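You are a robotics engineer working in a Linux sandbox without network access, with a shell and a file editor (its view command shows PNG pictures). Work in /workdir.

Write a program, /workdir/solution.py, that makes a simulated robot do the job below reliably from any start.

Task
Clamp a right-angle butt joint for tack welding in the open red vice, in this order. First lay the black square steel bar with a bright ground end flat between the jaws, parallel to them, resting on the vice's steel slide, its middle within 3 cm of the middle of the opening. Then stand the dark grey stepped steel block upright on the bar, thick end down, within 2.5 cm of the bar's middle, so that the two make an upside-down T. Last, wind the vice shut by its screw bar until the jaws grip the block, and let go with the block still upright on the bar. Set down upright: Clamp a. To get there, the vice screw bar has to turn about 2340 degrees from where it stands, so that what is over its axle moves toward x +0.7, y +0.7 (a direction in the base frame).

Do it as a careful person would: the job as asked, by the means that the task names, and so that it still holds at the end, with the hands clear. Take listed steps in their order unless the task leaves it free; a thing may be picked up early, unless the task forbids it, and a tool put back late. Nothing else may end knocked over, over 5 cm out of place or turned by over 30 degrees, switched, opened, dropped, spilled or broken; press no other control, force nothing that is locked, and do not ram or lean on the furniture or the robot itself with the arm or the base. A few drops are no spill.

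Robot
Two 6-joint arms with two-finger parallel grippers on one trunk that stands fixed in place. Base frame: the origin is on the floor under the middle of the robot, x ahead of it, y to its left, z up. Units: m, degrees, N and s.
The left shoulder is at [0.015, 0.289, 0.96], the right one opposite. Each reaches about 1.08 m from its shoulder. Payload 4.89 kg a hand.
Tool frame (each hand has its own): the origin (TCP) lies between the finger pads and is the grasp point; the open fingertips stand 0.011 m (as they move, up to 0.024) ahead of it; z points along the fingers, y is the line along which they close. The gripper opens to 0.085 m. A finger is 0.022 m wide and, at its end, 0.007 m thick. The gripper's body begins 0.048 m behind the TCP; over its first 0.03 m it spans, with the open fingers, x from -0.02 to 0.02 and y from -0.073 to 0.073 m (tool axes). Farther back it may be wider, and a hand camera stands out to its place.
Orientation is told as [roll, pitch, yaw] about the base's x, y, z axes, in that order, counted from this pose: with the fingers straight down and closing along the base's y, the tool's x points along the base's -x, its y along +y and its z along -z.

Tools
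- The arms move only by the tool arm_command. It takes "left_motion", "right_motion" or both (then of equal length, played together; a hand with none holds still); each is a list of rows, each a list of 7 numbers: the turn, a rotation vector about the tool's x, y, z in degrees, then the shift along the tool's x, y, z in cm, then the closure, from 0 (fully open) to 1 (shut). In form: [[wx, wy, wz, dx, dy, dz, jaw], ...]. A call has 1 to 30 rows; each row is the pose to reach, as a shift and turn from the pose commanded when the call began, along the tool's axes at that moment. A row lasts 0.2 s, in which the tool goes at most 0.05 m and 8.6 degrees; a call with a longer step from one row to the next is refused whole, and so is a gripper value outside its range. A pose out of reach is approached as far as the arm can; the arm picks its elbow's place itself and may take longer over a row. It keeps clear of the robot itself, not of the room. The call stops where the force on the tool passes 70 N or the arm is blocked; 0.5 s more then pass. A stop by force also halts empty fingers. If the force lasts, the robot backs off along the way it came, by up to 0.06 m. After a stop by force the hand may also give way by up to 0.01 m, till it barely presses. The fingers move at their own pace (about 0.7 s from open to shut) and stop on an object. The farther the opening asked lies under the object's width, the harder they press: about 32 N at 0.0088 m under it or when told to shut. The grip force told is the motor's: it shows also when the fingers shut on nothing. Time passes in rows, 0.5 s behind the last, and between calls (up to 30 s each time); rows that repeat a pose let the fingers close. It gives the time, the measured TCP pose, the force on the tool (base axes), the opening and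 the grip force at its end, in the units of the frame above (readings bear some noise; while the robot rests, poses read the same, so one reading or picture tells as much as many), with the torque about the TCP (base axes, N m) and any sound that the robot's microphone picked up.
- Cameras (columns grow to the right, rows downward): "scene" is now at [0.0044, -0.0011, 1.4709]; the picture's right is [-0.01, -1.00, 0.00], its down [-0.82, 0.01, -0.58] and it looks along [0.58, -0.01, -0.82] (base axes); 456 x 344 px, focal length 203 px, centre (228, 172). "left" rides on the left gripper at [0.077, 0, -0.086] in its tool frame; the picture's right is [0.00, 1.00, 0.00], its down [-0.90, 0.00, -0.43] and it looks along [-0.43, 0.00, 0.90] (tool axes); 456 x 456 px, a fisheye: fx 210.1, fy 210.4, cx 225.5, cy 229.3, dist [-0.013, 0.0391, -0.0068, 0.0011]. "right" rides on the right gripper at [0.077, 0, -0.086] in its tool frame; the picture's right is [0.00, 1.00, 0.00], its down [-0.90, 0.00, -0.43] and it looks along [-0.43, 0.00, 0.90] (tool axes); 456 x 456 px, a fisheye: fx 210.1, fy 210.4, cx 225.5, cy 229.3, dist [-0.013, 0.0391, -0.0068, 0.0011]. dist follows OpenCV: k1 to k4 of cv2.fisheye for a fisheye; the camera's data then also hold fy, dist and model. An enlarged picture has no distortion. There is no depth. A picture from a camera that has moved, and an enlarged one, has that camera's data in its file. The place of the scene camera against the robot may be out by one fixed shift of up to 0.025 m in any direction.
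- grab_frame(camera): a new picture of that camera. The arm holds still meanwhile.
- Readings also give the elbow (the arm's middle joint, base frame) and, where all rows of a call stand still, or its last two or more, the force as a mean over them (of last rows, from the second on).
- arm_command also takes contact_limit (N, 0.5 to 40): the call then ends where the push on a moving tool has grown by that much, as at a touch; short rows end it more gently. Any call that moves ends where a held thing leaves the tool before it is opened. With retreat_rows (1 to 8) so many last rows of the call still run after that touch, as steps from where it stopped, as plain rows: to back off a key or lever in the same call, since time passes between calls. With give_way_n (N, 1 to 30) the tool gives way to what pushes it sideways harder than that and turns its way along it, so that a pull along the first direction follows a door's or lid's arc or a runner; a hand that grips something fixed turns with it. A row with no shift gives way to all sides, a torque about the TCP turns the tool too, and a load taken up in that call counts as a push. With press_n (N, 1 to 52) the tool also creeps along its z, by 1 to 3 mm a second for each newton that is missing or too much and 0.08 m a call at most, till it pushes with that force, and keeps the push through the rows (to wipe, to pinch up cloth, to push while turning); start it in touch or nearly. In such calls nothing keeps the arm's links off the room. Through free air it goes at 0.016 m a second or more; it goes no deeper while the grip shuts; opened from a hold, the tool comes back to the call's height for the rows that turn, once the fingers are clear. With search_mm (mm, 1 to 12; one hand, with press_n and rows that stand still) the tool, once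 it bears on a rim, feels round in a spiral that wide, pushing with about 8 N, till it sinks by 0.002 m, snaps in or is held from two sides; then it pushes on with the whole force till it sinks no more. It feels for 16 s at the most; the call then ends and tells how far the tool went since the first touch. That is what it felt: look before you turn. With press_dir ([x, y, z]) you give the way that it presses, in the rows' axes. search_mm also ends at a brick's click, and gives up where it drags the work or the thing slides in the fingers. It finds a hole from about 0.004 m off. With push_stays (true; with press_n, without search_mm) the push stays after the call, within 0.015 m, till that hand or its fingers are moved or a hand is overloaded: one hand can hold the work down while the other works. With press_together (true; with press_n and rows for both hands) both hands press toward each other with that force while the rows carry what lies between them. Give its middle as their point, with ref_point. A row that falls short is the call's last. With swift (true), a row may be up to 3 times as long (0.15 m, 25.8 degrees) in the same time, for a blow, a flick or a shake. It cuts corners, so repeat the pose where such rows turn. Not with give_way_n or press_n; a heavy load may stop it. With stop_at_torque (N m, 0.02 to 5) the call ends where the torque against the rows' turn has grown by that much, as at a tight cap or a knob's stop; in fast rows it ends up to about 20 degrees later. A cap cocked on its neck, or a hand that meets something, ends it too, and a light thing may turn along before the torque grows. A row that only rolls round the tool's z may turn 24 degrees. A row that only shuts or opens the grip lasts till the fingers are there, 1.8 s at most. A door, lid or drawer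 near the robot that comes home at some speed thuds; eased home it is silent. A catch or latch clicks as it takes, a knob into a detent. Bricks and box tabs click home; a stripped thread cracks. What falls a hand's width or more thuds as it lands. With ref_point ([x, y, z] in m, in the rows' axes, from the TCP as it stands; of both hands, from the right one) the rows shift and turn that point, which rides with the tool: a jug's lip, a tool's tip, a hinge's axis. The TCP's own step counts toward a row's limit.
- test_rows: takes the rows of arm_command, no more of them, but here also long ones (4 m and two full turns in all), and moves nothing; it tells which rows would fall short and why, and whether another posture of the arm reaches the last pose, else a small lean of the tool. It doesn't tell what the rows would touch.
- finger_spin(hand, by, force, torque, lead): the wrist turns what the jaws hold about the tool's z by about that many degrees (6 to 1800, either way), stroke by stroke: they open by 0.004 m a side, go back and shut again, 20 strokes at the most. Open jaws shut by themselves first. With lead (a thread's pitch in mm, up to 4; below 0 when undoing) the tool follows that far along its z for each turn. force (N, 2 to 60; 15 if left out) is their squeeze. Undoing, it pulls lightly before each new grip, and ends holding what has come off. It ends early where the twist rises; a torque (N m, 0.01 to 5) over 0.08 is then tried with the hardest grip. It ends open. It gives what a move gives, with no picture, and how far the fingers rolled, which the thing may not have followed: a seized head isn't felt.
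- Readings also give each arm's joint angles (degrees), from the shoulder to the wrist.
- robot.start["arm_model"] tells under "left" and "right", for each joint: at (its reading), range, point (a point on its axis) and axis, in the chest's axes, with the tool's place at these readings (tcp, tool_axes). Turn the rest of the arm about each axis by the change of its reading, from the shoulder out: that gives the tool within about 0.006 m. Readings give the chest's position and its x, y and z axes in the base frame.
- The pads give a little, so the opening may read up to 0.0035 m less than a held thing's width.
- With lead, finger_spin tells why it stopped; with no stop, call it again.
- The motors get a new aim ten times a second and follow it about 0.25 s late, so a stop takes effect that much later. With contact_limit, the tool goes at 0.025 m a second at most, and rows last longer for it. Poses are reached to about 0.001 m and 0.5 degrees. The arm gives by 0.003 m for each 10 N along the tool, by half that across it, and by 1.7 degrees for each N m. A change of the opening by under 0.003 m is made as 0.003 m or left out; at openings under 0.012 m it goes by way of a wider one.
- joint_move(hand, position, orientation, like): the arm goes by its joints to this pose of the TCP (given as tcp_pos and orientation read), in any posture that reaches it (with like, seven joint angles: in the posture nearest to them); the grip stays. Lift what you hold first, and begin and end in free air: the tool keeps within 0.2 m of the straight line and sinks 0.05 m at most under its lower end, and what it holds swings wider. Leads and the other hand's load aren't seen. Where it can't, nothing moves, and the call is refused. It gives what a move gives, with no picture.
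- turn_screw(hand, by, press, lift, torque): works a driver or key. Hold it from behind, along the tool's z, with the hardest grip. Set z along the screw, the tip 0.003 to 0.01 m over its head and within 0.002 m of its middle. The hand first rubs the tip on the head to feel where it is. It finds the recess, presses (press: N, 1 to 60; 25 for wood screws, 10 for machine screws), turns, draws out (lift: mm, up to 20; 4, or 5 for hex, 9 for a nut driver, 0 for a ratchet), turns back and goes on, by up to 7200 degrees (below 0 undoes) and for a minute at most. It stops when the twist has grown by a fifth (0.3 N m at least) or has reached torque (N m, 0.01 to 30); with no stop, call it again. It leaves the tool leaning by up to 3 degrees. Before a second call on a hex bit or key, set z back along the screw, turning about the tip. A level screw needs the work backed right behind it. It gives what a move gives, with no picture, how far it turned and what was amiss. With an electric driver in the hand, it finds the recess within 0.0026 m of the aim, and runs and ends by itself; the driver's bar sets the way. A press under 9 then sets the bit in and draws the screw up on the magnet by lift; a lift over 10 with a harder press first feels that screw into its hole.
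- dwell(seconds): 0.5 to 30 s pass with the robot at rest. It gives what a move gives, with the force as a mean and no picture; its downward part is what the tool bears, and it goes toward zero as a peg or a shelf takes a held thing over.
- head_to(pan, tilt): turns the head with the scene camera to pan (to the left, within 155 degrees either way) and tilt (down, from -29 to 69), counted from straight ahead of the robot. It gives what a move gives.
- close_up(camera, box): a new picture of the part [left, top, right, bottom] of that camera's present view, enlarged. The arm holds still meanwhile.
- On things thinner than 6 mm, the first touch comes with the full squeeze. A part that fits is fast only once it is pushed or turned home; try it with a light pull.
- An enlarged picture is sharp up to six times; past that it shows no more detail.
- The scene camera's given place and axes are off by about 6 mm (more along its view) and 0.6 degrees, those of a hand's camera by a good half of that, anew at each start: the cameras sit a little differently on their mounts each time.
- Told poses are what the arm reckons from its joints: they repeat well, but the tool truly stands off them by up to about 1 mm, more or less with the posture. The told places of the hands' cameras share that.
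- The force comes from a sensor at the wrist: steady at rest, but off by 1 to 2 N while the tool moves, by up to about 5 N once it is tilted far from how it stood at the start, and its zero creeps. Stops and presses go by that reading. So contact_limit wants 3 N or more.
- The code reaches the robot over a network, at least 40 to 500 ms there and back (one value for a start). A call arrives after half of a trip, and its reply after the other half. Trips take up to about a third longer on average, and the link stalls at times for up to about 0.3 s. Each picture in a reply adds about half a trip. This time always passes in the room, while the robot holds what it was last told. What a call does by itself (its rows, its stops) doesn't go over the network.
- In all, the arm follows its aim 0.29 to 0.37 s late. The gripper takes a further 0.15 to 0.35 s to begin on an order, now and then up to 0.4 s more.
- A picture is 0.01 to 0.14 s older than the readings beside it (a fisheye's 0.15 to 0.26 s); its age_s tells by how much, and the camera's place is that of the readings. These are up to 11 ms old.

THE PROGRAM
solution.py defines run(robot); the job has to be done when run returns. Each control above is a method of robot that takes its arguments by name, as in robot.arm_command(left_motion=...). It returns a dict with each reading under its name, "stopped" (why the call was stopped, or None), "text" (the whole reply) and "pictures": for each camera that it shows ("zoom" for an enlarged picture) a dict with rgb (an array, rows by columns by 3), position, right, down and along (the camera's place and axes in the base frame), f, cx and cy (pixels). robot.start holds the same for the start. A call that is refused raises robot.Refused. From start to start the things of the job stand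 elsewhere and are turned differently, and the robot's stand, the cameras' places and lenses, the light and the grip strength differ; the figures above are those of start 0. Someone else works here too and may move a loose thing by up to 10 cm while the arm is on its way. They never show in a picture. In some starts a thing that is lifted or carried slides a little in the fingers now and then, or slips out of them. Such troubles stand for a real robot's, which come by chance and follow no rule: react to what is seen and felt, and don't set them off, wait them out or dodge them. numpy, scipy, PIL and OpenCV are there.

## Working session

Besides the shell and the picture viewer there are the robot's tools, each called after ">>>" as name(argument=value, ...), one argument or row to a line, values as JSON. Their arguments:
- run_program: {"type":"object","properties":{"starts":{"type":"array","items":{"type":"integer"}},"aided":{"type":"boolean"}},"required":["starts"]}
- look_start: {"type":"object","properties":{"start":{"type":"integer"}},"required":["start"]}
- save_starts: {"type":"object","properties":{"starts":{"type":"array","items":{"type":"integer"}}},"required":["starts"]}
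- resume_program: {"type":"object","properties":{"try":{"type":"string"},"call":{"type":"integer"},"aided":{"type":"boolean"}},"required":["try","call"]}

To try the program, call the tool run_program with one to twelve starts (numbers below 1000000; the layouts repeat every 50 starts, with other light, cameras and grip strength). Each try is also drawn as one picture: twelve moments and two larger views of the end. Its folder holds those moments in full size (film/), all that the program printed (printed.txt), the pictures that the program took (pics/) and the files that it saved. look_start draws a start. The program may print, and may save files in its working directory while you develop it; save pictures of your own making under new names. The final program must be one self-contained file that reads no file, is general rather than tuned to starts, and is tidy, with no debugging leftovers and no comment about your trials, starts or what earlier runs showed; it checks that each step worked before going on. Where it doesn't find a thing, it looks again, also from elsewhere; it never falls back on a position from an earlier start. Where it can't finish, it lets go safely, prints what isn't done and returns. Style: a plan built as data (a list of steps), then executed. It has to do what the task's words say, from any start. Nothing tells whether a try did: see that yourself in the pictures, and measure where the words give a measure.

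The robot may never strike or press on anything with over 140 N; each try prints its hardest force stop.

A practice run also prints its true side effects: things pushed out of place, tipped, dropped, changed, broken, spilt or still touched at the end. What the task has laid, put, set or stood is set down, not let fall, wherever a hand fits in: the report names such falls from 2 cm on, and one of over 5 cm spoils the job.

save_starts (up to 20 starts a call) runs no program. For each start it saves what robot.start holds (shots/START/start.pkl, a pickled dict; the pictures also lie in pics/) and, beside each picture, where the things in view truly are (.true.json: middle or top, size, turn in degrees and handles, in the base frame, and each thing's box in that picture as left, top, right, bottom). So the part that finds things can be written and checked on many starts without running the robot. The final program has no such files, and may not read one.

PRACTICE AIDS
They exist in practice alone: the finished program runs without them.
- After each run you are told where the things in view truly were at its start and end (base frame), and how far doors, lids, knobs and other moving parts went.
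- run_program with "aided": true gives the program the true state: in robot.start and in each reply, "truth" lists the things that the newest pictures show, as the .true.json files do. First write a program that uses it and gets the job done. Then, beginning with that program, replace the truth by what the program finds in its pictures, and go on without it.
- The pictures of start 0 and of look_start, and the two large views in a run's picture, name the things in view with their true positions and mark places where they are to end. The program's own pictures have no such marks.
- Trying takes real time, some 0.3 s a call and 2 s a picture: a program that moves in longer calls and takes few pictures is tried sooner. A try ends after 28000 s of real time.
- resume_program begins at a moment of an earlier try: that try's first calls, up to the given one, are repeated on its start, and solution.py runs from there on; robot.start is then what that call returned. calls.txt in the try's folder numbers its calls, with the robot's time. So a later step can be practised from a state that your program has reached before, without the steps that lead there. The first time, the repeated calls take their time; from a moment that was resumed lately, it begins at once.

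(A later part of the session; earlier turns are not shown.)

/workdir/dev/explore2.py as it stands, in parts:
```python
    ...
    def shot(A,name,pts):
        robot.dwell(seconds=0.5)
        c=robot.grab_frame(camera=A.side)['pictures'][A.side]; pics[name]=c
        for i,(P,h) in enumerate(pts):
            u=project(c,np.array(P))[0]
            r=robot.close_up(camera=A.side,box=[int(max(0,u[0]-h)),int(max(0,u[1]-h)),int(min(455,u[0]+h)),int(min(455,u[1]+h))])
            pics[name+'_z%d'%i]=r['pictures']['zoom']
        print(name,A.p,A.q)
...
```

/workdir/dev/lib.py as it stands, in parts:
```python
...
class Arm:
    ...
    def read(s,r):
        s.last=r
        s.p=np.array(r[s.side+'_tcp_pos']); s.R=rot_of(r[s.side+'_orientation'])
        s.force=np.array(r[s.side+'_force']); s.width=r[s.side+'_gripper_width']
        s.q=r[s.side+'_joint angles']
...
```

View /workdir/dev/m1.png

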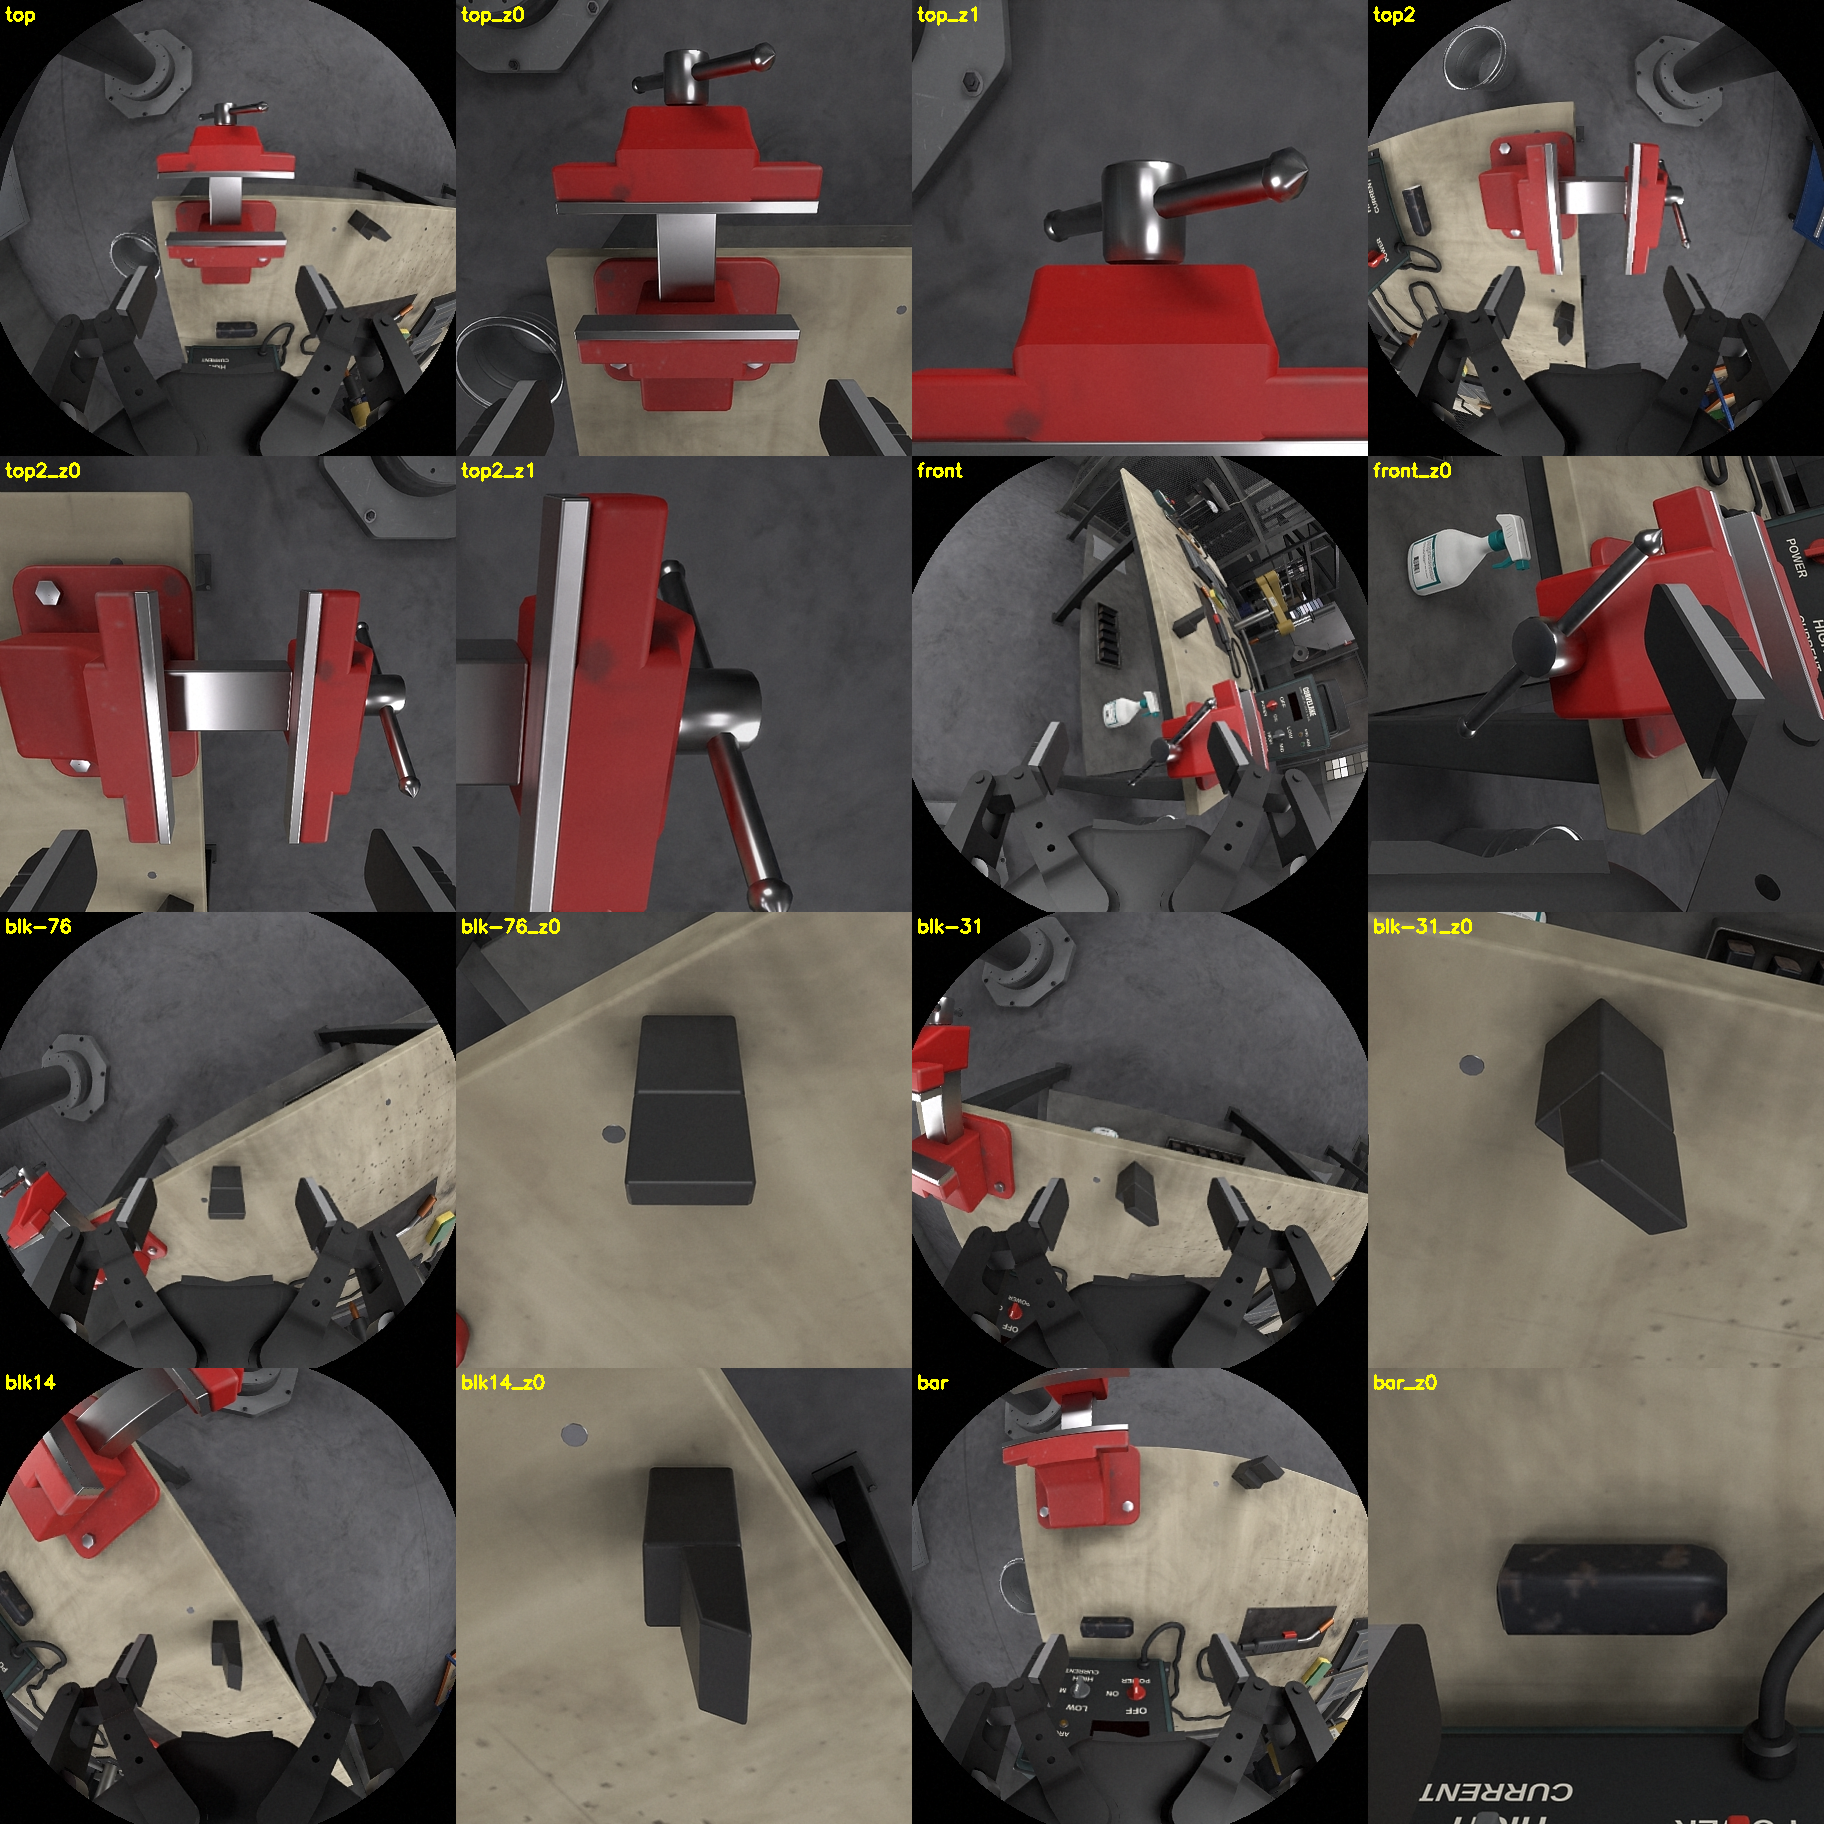

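```bash
mkdir -p /workdir/src; cd /workdir; cat > src/p1_geometry.py <<'E'
from collections import namedtuple

import cv2
import numpy as np
from scipy import ndimage
from scipy.spatial import ConvexHull, cKDTree
from scipy.spatial.transform import Rotation

MM = 0.001


class Trouble(Exception):
    """A step did not go as it should; the message says what was seen or felt."""


# --------------------------------------------------------------------------- poses (4 x 4 matrices)

def make_pose(position, axes):
    pose = np.eye(4)
    pose[:3, :3], pose[:3, 3] = axes, position
    return pose


def shift(x=0.0, y=0.0, z=0.0):
    return make_pose((x, y, z), np.eye(3))


def turn(x=0.0, y=0.0, z=0.0):
    """The turn by a rotation vector in degrees."""
    return make_pose((0, 0, 0), Rotation.from_rotvec((x, y, z), degrees=True).as_matrix())


def apply(pose, points):
    return np.asarray(points) @ np.swapaxes(pose[..., :3, :3], -1, -2) + pose[..., None, :3, 3]


def inverse(pose):
    return np.linalg.inv(pose)


def heading(direction):
    return np.degrees(np.arctan2(direction[1], direction[0]))


DOWN = turn(y=180)  # the tool with its fingers straight down, closing along y


# --------------------------------------------------------------------------- shapes of the things

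Shade = namedtuple("Shade", "red light")
RED, STEEL, BENCH = Shade(1, 1), Shade(0, 2), Shade(0, 2)
GREY, FLOOR, BLACK = Shade(0, 1), Shade(0, 1), Shade(0, 0)


class Solid:
    """A convex piece, given by corners (x, half width in y, z) in mm, with points along its edges."""

    def __init__(self, shade, corners):
        self.shade = shade
        self.corners = MM * np.array([(x, side * y, z) for x, y, z in corners for side in (1, -1)])
        hull = ConvexHull(self.corners)
        self.planes = np.unique(hull.equations.round(6), axis=0)
        samples = []
        for i, triangle in enumerate(hull.simplices):
            for k, j in enumerate(hull.neighbors[i]):
                normals = hull.equations[[i, j], :3]
                if j > i and normals[0] @ normals[1] < 0.999:
                    p, q = self.corners[np.delete(triangle, k)]
                    length = np.linalg.norm(q - p)
                    for along in np.arange(2.5 * MM, min(length, 0.2) - 2 * MM, 3 * MM):
                        samples.append([p + (q - p) * along / length, (q - p) / length, *normals])
        self.edges = np.array(samples).reshape(-1, 4, 3)

    def holds(self, points, margin=0.0):
        return (points @ self.planes[:, :3].T + self.planes[:, 3]).max(axis=-1) <= margin

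    def distances(self, origin, rays):
        """How far each ray runs till it meets the solid; infinite where it misses."""
        rate = rays @ self.planes[:, :3].T + 1e-12
        run = -(self.planes[:, :3] @ origin + self.planes[:, 3]) / rate
        enter = np.where(rate < 0, run, 0).max(axis=1)
        leave = np.where(rate > 0, run, np.inf).min(axis=1)
        return np.where(enter < leave, enter, np.inf)


def box(shade, x0, x1, half, z0, z1):
    return Solid(shade, [(x, half, z) for x in (x0, x1) for z in (z0, z1)])


Body = namedtuple("Body", "solids pose")
E
cat > src/p3_vision.py <<'E'


# --------------------------------------------------------------------------- pictures

class Picture:
    """An enlarged (distortion-free) picture with its camera."""

    def __init__(self, shot, camera):
        self.camera = camera
        self.rgb = cv2.GaussianBlur(shot["rgb"].astype(np.float32), (0, 0), 0.8)
        self.told = make_pose(shot["position"], np.column_stack([shot["right"], shot["down"], shot["along"]]))
        self.eye = self.told
        self.focal, self.centre = shot["f"], np.array([shot["cx"], shot["cy"]]) - 0.5

    def project(self, points):
        local = apply(inverse(self.eye), points)
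        return self.centre + self.focal * local[..., :2] / np.maximum(local[..., 2:], 1e-3)

    def rays(self, pixels):
        flat = (pixels - self.centre) / self.focal
        rays = np.column_stack([flat, np.ones(len(flat))]) @ self.eye[:3, :3].T
        return rays / np.linalg.norm(rays, axis=1, keepdims=True)

    def shows(self, pixels):
        """Whether pixels lie in the picture and are not covered by the camera's own open fingers."""
        inside = np.all((pixels >= 2) & (pixels <= np.array(self.rgb.shape[1::-1]) - 3), axis=-1)
        if self.camera == "scene":
            return inside
        u, v = np.moveaxis((pixels - self.centre) / self.focal, -1, 0)
        return inside & (v < 0.6) & ((v < 0.12) | (np.abs(u) < 0.27))


def sample(image, pixels):
    """The image's values at pixels given as an array of rows by columns by 2."""
    return cv2.remap(image, pixels.astype(np.float32), None, cv2.INTER_LINEAR, borderMode=cv2.BORDER_REPLICATE)


def first_hits(picture, pixels, bodies):
    """For each pixel, the number of the solid that it shows (-1 for none) and that solid's shade."""
    rays = picture.rays(pixels)
    runs, shades = [np.full(len(rays), 9.0)], [FLOOR]
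    for solids, pose in bodies:
        origin, local = (inverse(pose) @ picture.eye)[:3, 3], rays @ pose[:3, :3]
        runs += [solid.distances(origin, local) for solid in solids]
        shades += [solid.shade for solid in solids]
    nearest = np.argmin(runs, axis=0)
    return nearest - 1, np.array(shades)[nearest]


def outline(picture, bodies, backdrop):
    """The visible rim points of the bodies where the shade changes.

    Gives for each its body, its place on that body, its pixel, the outward normal in the picture
    and the step in shade from outside to inside.
    """
    found = []
    for number, (index, solid) in enumerate((i, s) for i, body in enumerate(bodies) for s in body.solids):
        pose = bodies[index].pose
        point, along, first, second = np.moveaxis(solid.edges, 1, 0)
        sight = (inverse(pose) @ picture.eye)[:3, 3] - point
        rim = np.sum(first * sight, axis=1) * np.sum(second * sight, axis=1) < 0
        point, along, outward = point[rim], along[rim], (first + second)[rim]
        pixel, ahead, outside = picture.project(apply(pose, [point, point + MM * along, point + MM * outward]))
        normal = (ahead - pixel) @ [[0, 1], [-1, 0]]
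        normal *= (np.sign(np.sum(normal * (outside - pixel), axis=1)) / np.linalg.norm(normal, axis=1))[:, None]
        found.append(np.column_stack([np.full((len(point), 2), (index, number)), point, pixel, normal]))
    found = np.vstack(found)
    found = found[picture.shows(found[:, 5:7])]
    pixel, normal = found[:, 5:7], found[:, 7:9]
    solid, inner = first_hits(picture, pixel - 2 * normal, [*bodies, *backdrop])
    _, outer = first_hits(picture, pixel + 2 * normal, [*bodies, *backdrop])
    keep = (solid == found[:, 1]) & np.any(inner != outer, axis=1)
    return found[keep, 0].astype(int), found[keep, 2:5], pixel[keep], normal[keep], np.sign(inner - outer)[keep]


def find_edges(picture, pixel, normal, step, reach):
    """How far along its normal each rim point finds its edge in the picture; NaN where it finds none."""
    offsets = np.arange(-reach - 2.5, reach + 2.6, 0.5)
    red, green, _ = np.moveaxis(sample(picture.rgb, pixel[:, None] + offsets[:, None] * normal[:, None]), -1, 0)
    by_red = step[:, :1] != 0
    cue = np.where(by_red, step[:, :1] * (red - green), step[:, 1:] * (red + green))
    fall = cue[:, :-4] - cue[:, 4:]
    level = (red + green)[:, :-4] + (red + green)[:, 4:] + 20
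    offsets, rows = offsets[2:-2], np.arange(len(pixel))
    peak = (fall[:, 1:-1] >= fall[:, :-2]) & (fall[:, 1:-1] > fall[:, 2:])
    merit = peak * (fall / level)[:, 1:-1] * np.exp(-0.5 * (offsets[1:-1] / reach) ** 2)
    best = merit.argmax(axis=1) + 1
    before, at, after = fall[rows, best - 1], fall[rows, best], fall[rows, best + 1]
    offset = offsets[best] + 0.25 * (before - after) / np.minimum(before - 2 * at + after, -1e-6)
    return np.where(merit.max(axis=1) > 0.04, offset, np.nan)


def track(pictures, model, guess, spread, backdrop, reaches):
    """Fit a model's parameters so that its outline lies on the edges in the pictures.

    model(parameters) gives the bodies, and may move the pictures' eyes. The search for edges
    narrows through the reaches (mm). Gives the parameters and the share of the outline found.
    """
    guess, spread = np.array(guess, float), np.array(spread, float)
    values = guess.copy()
    for reach in reaches:
        bodies, matches, sought = model(values), [], 0
        for picture in pictures:
            owner, point, pixel, normal, step = outline(picture, bodies, backdrop)
            if len(owner):
                scale = MM * picture.focal / np.linalg.norm(bodies[0].pose[:3, 3] - picture.eye[:3, 3])
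                offset = find_edges(picture, pixel, normal, step, max(2, round(reach * scale)))
                hit = np.isfinite(offset)
                edge = pixel[hit] + offset[hit, None] * normal[hit]
                matches.append((picture, owner[hit], point[hit], edge, normal[hit] / max(scale, 1.0)))
                sought += len(owner)
        if not matches:
            return guess, 0.0

        def misfit(values):
            poses = np.array([body.pose for body in model(values)])
            return np.concatenate([
                np.sum((picture.project(apply(poses[owner], point[:, None])[:, 0]) - edge) * normal, axis=1)
                for picture, owner, point, edge, normal in matches])

        for _ in range(3):
            error = misfit(values)
            slopes = np.column_stack([(misfit(values + nudge) - error) / 0.01 for nudge in np.diag(0.01 * spread)])
            weighed = slopes.T * 0.2 / (1 + (error / (0.3 * reach)) ** 2)
            values = values - spread * np.linalg.solve(weighed @ slopes + np.eye(len(values)),
                                                       weighed @ error + (values - guess) / spread)
    return values, np.sum(np.abs(misfit(values)) < 1.2) / sought
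E
cat > dev/vfit.py <<'E'
import sys,pickle,numpy as np
exec(open('/workdir/src/p1_geometry.py').read()); exec(open('/workdir/src/p3_vision.py').read())
D0=dict(pt=6,ph=70,pb=-15.5, wx=21,wt=-0.6,wb=-19.5,wh=70, fx=29,fh=42, ax=82,ah=35,az=-33, b0=-7,b1=105,bh=68,bt=-112,br=14, sh=21,
        mx=29,mh=42,m2=56,m2h=35,m2z=-48,mb=-98, mi=9,mih=35, gap=71)
def vice(d):
    class o: pass
    o.__dict__; g=type('o',(),d)
    r=g.br*0.6
    fixed=[box(STEEL,0,g.pt,g.ph,g.pb,0), box(RED,g.pt,g.wx,g.wh,g.wb,g.wt), box(RED,g.pt,g.fx,g.fh,g.wb,0),
           box(RED,9,g.ax,g.ah,-124.5,g.az),
           Solid(RED,[(x,y,z) for z in (-124.5,g.bt) for x,y in ((g.b0,g.bh-g.br),(g.b0+0.29*g.br,g.bh-0.29*g.br),(g.b0+g.br,g.bh),(g.b1-g.br,g.bh),(g.b1-0.29*g.br,g.bh-0.29*g.br),(g.b1,g.bh-g.br))])]
    moving=[box(STEEL,-g.pt,0,g.ph,g.pb,0), box(RED,-g.wx,-g.pt,g.wh,g.wb,g.wt), box(RED,-g.mx,-g.pt,g.mh,g.wb,0),
            Solid(RED,[(-g.mi,g.mih,0),(-g.mx,g.mih,0),(-g.m2,g.m2h,g.m2z),(-g.m2,g.m2h,g.mb),(-g.mi,g.mih,g.mb)]),
            box(STEEL,-10,90,g.sh,-94,-62.9)]
    return fixed,moving
BENCH_TOP=[box(BENCH,-10,800,900,-160,-124.5)]
def draw(pic,bodies,back=(),S=2):
    im=cv2.resize(np.clip(pic.rgb*min(2.0,200/np.percentile(pic.rgb,97)),0,255).astype(np.uint8),None,fx=S,fy=S,interpolation=cv2.INTER_CUBIC)
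    o,pt,px,n,st=outline(pic,bodies,back)
    off=find_edges(pic,px,n,st,3) if len(o) else []
    for p,k in zip(px,off): cv2.circle(im,tuple(int(round(v)) for v in (p+0.5)*S-0.5),1,(0,255,0) if abs(k)<1.5 else (0,120,255),-1)
    return im
def load(s):
    D=pickle.load(open(f'/workdir/runs/009_start{s}/data.pkl','rb'))
    piv=np.array(D['truth0']['vice screw bar']['pivot'])
    V=shift(*piv)@turn(z=-45)@shift(0.127,0,0.8445-piv[2])
    return D,V
if __name__=='__main__':
    D,V=load(3); fixed,moving=vice(D0)
    pics=[Picture(D['pics'][f'cal_{s}{i}'],s) for s in ('left','right') for i in range(3)]
    back=[Body(BENCH_TOP,V@shift(0,0.785,0))]
    def model(x):
        for p in pics:
            m=x[5:11] if p.camera=='left' else x[11:17]; p.eye=p.told@shift(*m[:3])@turn(*m[3:])
        W=V@shift(*x[:3])@turn(z=x[3]); return [Body(fixed,W),Body(moving,W@shift(-x[4]))]
    import time;t=time.time()
    x,s=track(pics,model,[0,0,0,0,0.071]+[0]*12,[.02,.02,.0005,3,.01]+([.004]*3+[.4]*3)*2,back,(10,6,3,2))
    print(np.round(x,4),s,time.time()-t)
    ims=[draw(p,model(x),back) for p in pics[:4]]
    cv2.imwrite('/workdir/dev/m1.png',np.vstack([np.hstack(ims[:2]),np.hstack(ims[2:])])[:,:,::-1])
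E
python dev/vfit.py
```

```text
[ 1.800e-03  2.000e-04  1.000e-04 -4.710e-02  7.310e-02 -3.400e-03
 -3.400e-03 -3.400e-03 -1.992e-01  2.536e-01 -3.030e-02 -1.400e-03
 -1.900e-03  7.200e-03 -3.640e-02 -3.236e-01  4.210e-02] 0.44704215373715905 0.25055789947509766
```

View /workdir/dev/m1.png

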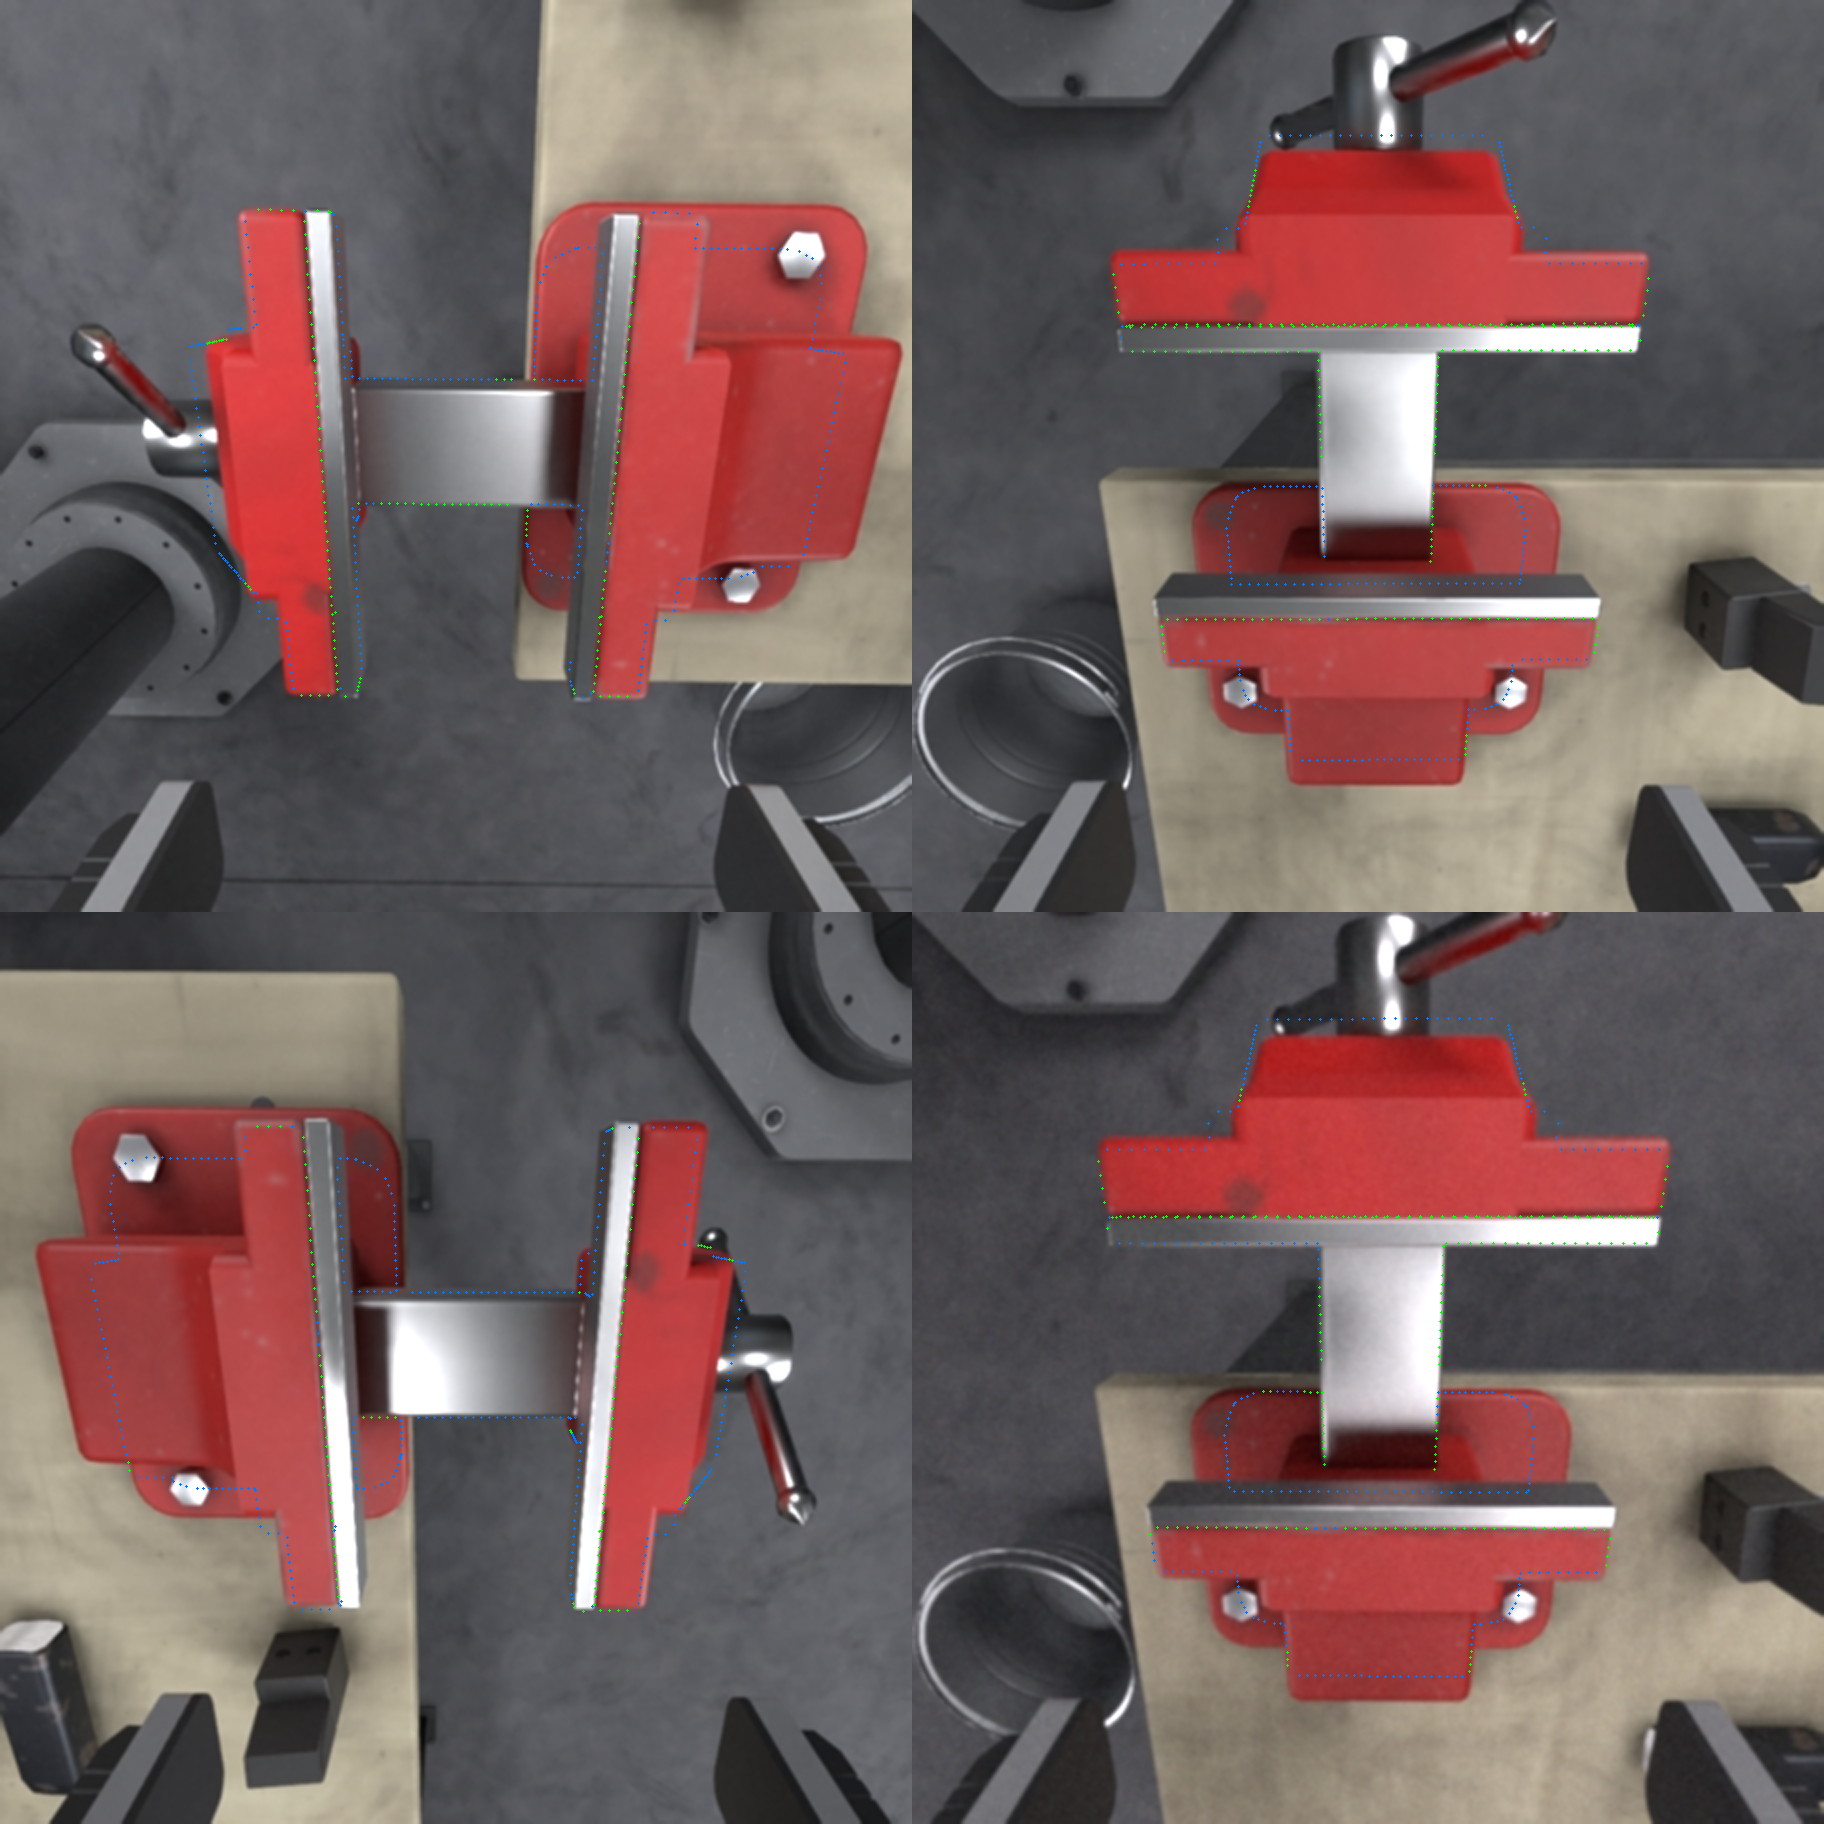

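```bash
cd /workdir; grep -E "^(grip|lift|high|over|down)" runs/009_start3/printed.txt runs/009_start15/printed.txt | cut -c1-210; python - <<'E'
import pickle,numpy as np
d=pickle.load(open('shots/3/start.pkl','rb'))
print(list(d)); 
for s in ('left','right'):
    m=d['arm_model'][s]
    for k in m: print(s,k,m[k])
print({k:v for k,v in d['pictures']['left'].items() if k!='rgb'})
print(d['chest axes'])
E
cat runs/007_start10/printed.txt | cut -c1-200 | tail -32
```

```text
runs/009_start3/printed.txt:grip t 71.4 F [-1.5  0.5  0.9] T [-0.15, 0.15, -0.07] w 0.0328 g 39.5 rel (array([-0., -0., 29.]), -45.0, 0)
runs/009_start3/printed.txt:lift t 73.0 F [ 0.1  0.2 -8.7] T [0.01, 0.0, -0.01] w 0.0328 g 40.1 rel (array([-0.,  0., 29.]), -45.0, 1)
runs/009_start3/printed.txt:high t 76.6 F [-0.3  0.2 -8.2] T [-0.01, -0.07, -0.01] w 0.0328 g 39.5 rel (array([-0., -0., 28.]), -45.0, 0)
runs/009_start3/printed.txt:over t 80.0 F [ 0.8  0.3 -7.9] T [-0.02, 0.11, -0.01] w 0.0328 g 39.8 rel (array([ 0., -0., 28.]), -45.0, 0)
runs/009_start3/printed.txt:down t 87.0 F [ 0.1  1.1 -6.6] T [-0.09, -0.03, 0.02] w 0.0328 g 39.5 rel (array([ 0.,  0., 28.]), -45.0, 0)
runs/009_start3/printed.txt:grip t 136.6 F [0.2 0.4 0.8] T [-0.06, 0.04, 0.01] w 0.036 g 39.7 rel (array([-0.,  0., 14.]), -128.0, 0)
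runs/009_start3/printed.txt:lift t 138.0 F [-0.4  0.6 -6.2] T [-0.1, -0.06, 0.0] w 0.036 g 39.3 rel (array([-0.,  0., 14.]), -128.0, 0)
runs/009_start3/printed.txt:high t 141.7 F [ 0.2  0.5 -6.1] T [-0.06, 0.04, 0.0] w 0.036 g 39.6 rel (array([ 1., -0., 14.]), -128.0, 0)
runs/009_start3/printed.txt:over t 146.0 F [ 0.7  0.4 -5.1] T [-0.05, 0.1, 0.02] w 0.036 g 39.1 rel (array([ 1.,  0., 14.]), -45.0, 0)
runs/009_start3/printed.txt:down t 152.1 F [ 0.1  0.2 -4.6] T [-0.04, -0.04, 0.0] w 0.036 g 39.2 rel (array([ 1.,  0., 15.]), -45.0, 0)
runs/009_start15/printed.txt:grip t 66.5 F [-0.4  0.1 -0.4] T [0.03, 0.06, 0.01] w 0.0328 g 22.7 rel (array([ 0., -0., 29.]), -45.0, 0)
runs/009_start15/printed.txt:lift t 68.1 F [ 0.5 -0.5 -8.3] T [0.1, 0.06, -0.01] w 0.0328 g 23.2 rel (array([ 1.,  0., 28.]), -45.0, 1)
runs/009_start15/printed.txt:high t 71.5 F [ 0.3 -0.1 -8.3] T [0.05, 0.03, -0.01] w 0.0328 g 22.4 rel (array([ 0., -1., 28.]), -45.0, 1)
runs/009_start15/printed.txt:over t 74.8 F [ 0.6 -0.4 -8.3] T [0.08, 0.09, -0.02] w 0.0328 g 22.8 rel (array([-0.,  0., 28.]), -45.0, 0)
runs/009_start15/printed.txt:down t 80.0 F [ 0.4 -0.5 -7.7] T [0.1, 0.04, 0.0] w 0.0328 g 22.9 rel (array([ 0.,  1., 30.]), -45.0, 1)
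runs/009_start15/printed.txt:grip t 125.6 F [ 0.   0.3 -0.1] T [0.0, 0.03, -0.01] w 0.036 g 23.2 rel (array([-1., -0., 14.]), -29.0, 0)
runs/009_start15/printed.txt:lift t 126.9 F [ 0.4 -0.5 -6.9] T [0.07, 0.07, -0.02] w 0.036 g 23.3 rel (array([-0., -1., 14.]), -29.0, 0)
runs/009_start15/printed.txt:high t 130.4 F [ 0.6 -0.6 -6.8] T [0.07, 0.08, -0.01] w 0.036 g 22.1 rel (array([-1., -0., 14.]), -29.0, 0)
runs/009_start15/printed.txt:over t 135.1 F [ 0.6 -0.2 -6.6] T [0.03, 0.09, -0.01] w 0.036 g 22.7 rel (array([ 0.,  0., 33.]), -45.0, 0)
runs/009_start15/printed.txt:down t 138.4 F [ 0.1 -0.5 -5.2] T [0.03, 0.01, -0.01] w 0.036 g 22.8 rel (array([ 0., -0., 33.]), -45.0, 1)
['stopped', 'text', 'time_s', 'left_tcp_pos', 'left_orientation', 'left_force', 'left_wrist_torque', 'left_gripper_width', 'left_finger_force', 'left_joint angles', 'left_elbow', 'right_tcp_pos', 'right_orientation', 'right_force', 'right_wrist_torque', 'right_gripper_width', 'right_finger_force', 'right_joint angles', 'right_elbow', 'chest position', 'chest axes', 'head pan, tilt', 'pictures', 'arm_model']
left at [18.21, 9.89, 0.0, 91.26, 101.14, 90.0, 18.22]
left range [[-170.0, 170.0], [-95.0, 112.0], [0.0, 0.0], [2.0, 164.0], [-66.0, 273.0], [-170.0, 170.0], [-175.0, 175.0]]
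left point [[0.06, 0.42, 0.0], [0.0169, 0.2889, 0.0], [0.0169, 0.2889, 0.0], [0.1272, 0.3905, 0.4187], [0.4925, 0.2704, 0.3429], [0.4528, 0.1497, 0.3429], [0.5478, 0.1185, 0.2429]]
left axis [[0.0, 0.0, -1.0], [0.3125, 0.9499, 0.0], [0.0, 0.0, 0.0], [0.3125, 0.9499, 0.0], [-0.3125, -0.9499, 0.0], [0.9499, -0.3125, -0.0002], [0.0002, 0.0, 1.0]]
left slides [False, False, False, False, False, False, False]
left tcp [0.5478, 0.1185, 0.1008]
left tool_axes [[-1.0, -0.0001, 0.0002], [-0.0001, 1.0, 0.0], [-0.0002, 0.0, -1.0]]
right at [4.52, -4.65, 0.0, 103.06, 98.43, 89.99, 4.51]
right range [[-170.0, 170.0], [-95.0, 112.0], [0.0, 0.0], [2.0, 164.0], [-66.0, 273.0], [-170.0, 170.0], [-175.0, 175.0]]
right point [[0.06, -0.42, 0.0], [0.0491, -0.2824, 0.0], [0.0491, -0.2824, 0.0], [0.0251, -0.4157, 0.4236], [0.4117, -0.3852, 0.3663], [0.4016, -0.2585, 0.3663], [0.5014, -0.2506, 0.2663]]
right axis [[0.0, 0.0, 1.0], [-0.0789, 0.9969, 0.0], [0.0, 0.0, 0.0], [-0.0789, 0.9969, 0.0], [0.0789, -0.9969, 0.0], [-0.9969, -0.0789, -0.0003], [0.0003, 0.0001, -1.0]]
right slides [False, False, False, False, False, False, False]
right tcp [0.5014, -0.2506, 0.1243]
right tool_axes [[-1.0, -0.0002, -0.0003], [-0.0002, 1.0, 0.0001], [0.0003, 0.0001, -1.0]]
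{'position': array([0.4708, 0.1181, 1.1468]), 'right': array([-0.e+00,  1.e+00,  7.e-04]), 'down': array([ 9.022e-01, -3.000e-04,  4.313e-01]), 'along': array([ 4.313e-01,  6.000e-04, -9.022e-01]), 'f': 210.1, 'cx': 225.5, 'cy': 229.3, 'fy': 210.4, 'dist': array([-0.013 ,  0.0391, -0.0068,  0.0011]), 'model': 'fisheye', 'age_s': 0.165}
[[1.0, 0.0, 0.0], [0.0, 1.0, 0.0], [0.0, 0.0, 1.0]]
600 -120 Ft -3.5 [ 1.2  0.9 -3.2] 97.7 [0.0601, 3606.3]
690 -30 Ft -2.9 [-1.5 -1.  -2.7] 102.1 [0.0586, 3516.2]
turn | ground a 102.5 b 0.7 z 798.0 yaw -45.0 tilt 0 | spare  a 101.8 b -0.0 z 858.0 yaw 135.0 tilt 0 scr 3516.1 F [-1.5 -1.  -2.7] w 0.0 z 0.8242 g 28.9
780 60 Ft -0.2 [-0.4 -0.8 -0.2] 106.9 [0.0572, 3434.6]
870 149 Ft -2.0 [ 2.9  0.8 -0.4] 111.4 [0.0558, 3346.2]
960 -120 Ft -3.5 [ 0.6  0.6 -3.6] 115.8 [0.0541, 3245.8]
1050 -30 Ft -2.2 [ 0.  -1.8 -2.2] 120.3 [0.0526, 3156.1]
turn | ground a 108.2 b 0.7 z 798.0 yaw -45.0 tilt 0 | spare  a 108.2 b 0.7 z 858.0 yaw 135.0 tilt 0 scr 3156.1 F [ 0.  -1.8 -2.2] w 0.0 z 0.8240 g 28.8
1140 60 Ft -0.9 [ 0.4 -2.   0.4] 125.1 [0.0512, 3074.3]
1230 149 Ft -1.2 [ 2.7 -0.7 -0.1] 129.5 [0.0498, 2986.1]
1320 -120 Ft -3.9 [ 0.8  0.4 -4. ] 134.0 [0.0481, 2886.7]
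1410 -30 Ft -3.1 [-0.7 -1.7 -3.3] 138.5 [0.0466, 2795.5]
turn | ground a 114.6 b -0.0 z 798.0 yaw -45.0 tilt 0 | spare  a 111.7 b -0.0 z 858.0 yaw 135.0 tilt 0 scr 2795.5 F [-0.7 -1.7 -3.3] w 0.0 z 0.8233 g 29.3
1500 59 Ft -0.2 [ 0.  -1.4 -0.4] 143.2 [0.0453, 2715.1]
1590 150 Ft -1.1 [ 2.6  0.1 -1.1] 147.7 [0.0437, 2624.8]
1680 -121 Ft -4.0 [ 2.4  0.5 -3.4] 152.2 [0.0421, 2526.5]
1770 -31 Ft -2.9 [-0.5 -1.6 -3.1] 156.7 [0.0406, 2437.2]
turn | ground a 120.9 b 0.7 z 798.0 yaw -45.0 tilt 0 | spare  a 111.7 b -0.0 z 858.0 yaw 135.0 tilt 0 scr 2437.2 F [-0.5 -1.6 -3.1] w 0.0 z 0.8237 g 28.7
1860 60 Ft -0.5 [ 0.6 -1.3  0.3] 161.5 [0.0392, 2354.6]
1950 150 Ft -1.6 [ 3.5 -0.4 -0.6] 166.0 [0.0378, 2265.7]
2040 -120 Ft -4.2 [ 0.9  1.1 -4. ] 170.4 [0.0361, 2165.2]
2130 -31 Ft -3.4 [-0.9 -2.1 -3. ] 174.9 [0.0346, 2076.8]
turn | ground a 120.9 b 0.7 z 798.0 yaw -45.0 tilt 0 | spare  a 111.7 b -0.0 z 858.0 yaw 135.0 tilt 0 scr 2076.0 F [-0.9 -2.1 -3. ] w 0.0 z 0.8235 g 28.9
2220 61 Ft -0.6 [ 0.2 -2.2 -0.1] 179.7 [0.0332, 1994.6]
2310 149 Ft -1.9 [ 3.9  0.  -1. ] 184.2 [0.0318, 1906.0]
2346 -174 Ft -2.6 [ 2.   1.4 -1.7] 188.7 [0.0311, 1867.4]
2382 -139 Ft -4.1 [ 2.6  0.6 -3.7] 193.1 [0.0304, 1826.4]
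2418 -103 Ft -4.4 [ 0.8  1.4 -4.2] 197.6 [0.0298, 1788.2]
STOP stopped in row 13 (left hand): the force on the tool changed by as much as was asked; the commanded pose now lies on the row's line, as far along as the tool got
2454 -84 Ft -2.1 [ 0.8 -1.  -2.1] 200.9 [0.0295, 1770.1]
end | ground a 120.9 b 0.7 z 798.0 yaw -45.0 tilt 0 | spare  a 111.7 b -0.0 z 858.0 yaw 135.0 tilt 0 scr 1770.1 F [ 0.8 -1.  -2.1] w 0.0 z 0.7806 g 29.2
done | ground a 120.9 b 0.7 z 798.0 yaw -45.0 tilt 0 | spare  a 111.7 b -0.0 z 858.0 yaw 135.0 tilt 0 scr 1770.1 F [-0.6  0.1 -0.3] w 0.0851 z 1.0009 g 0.1
```

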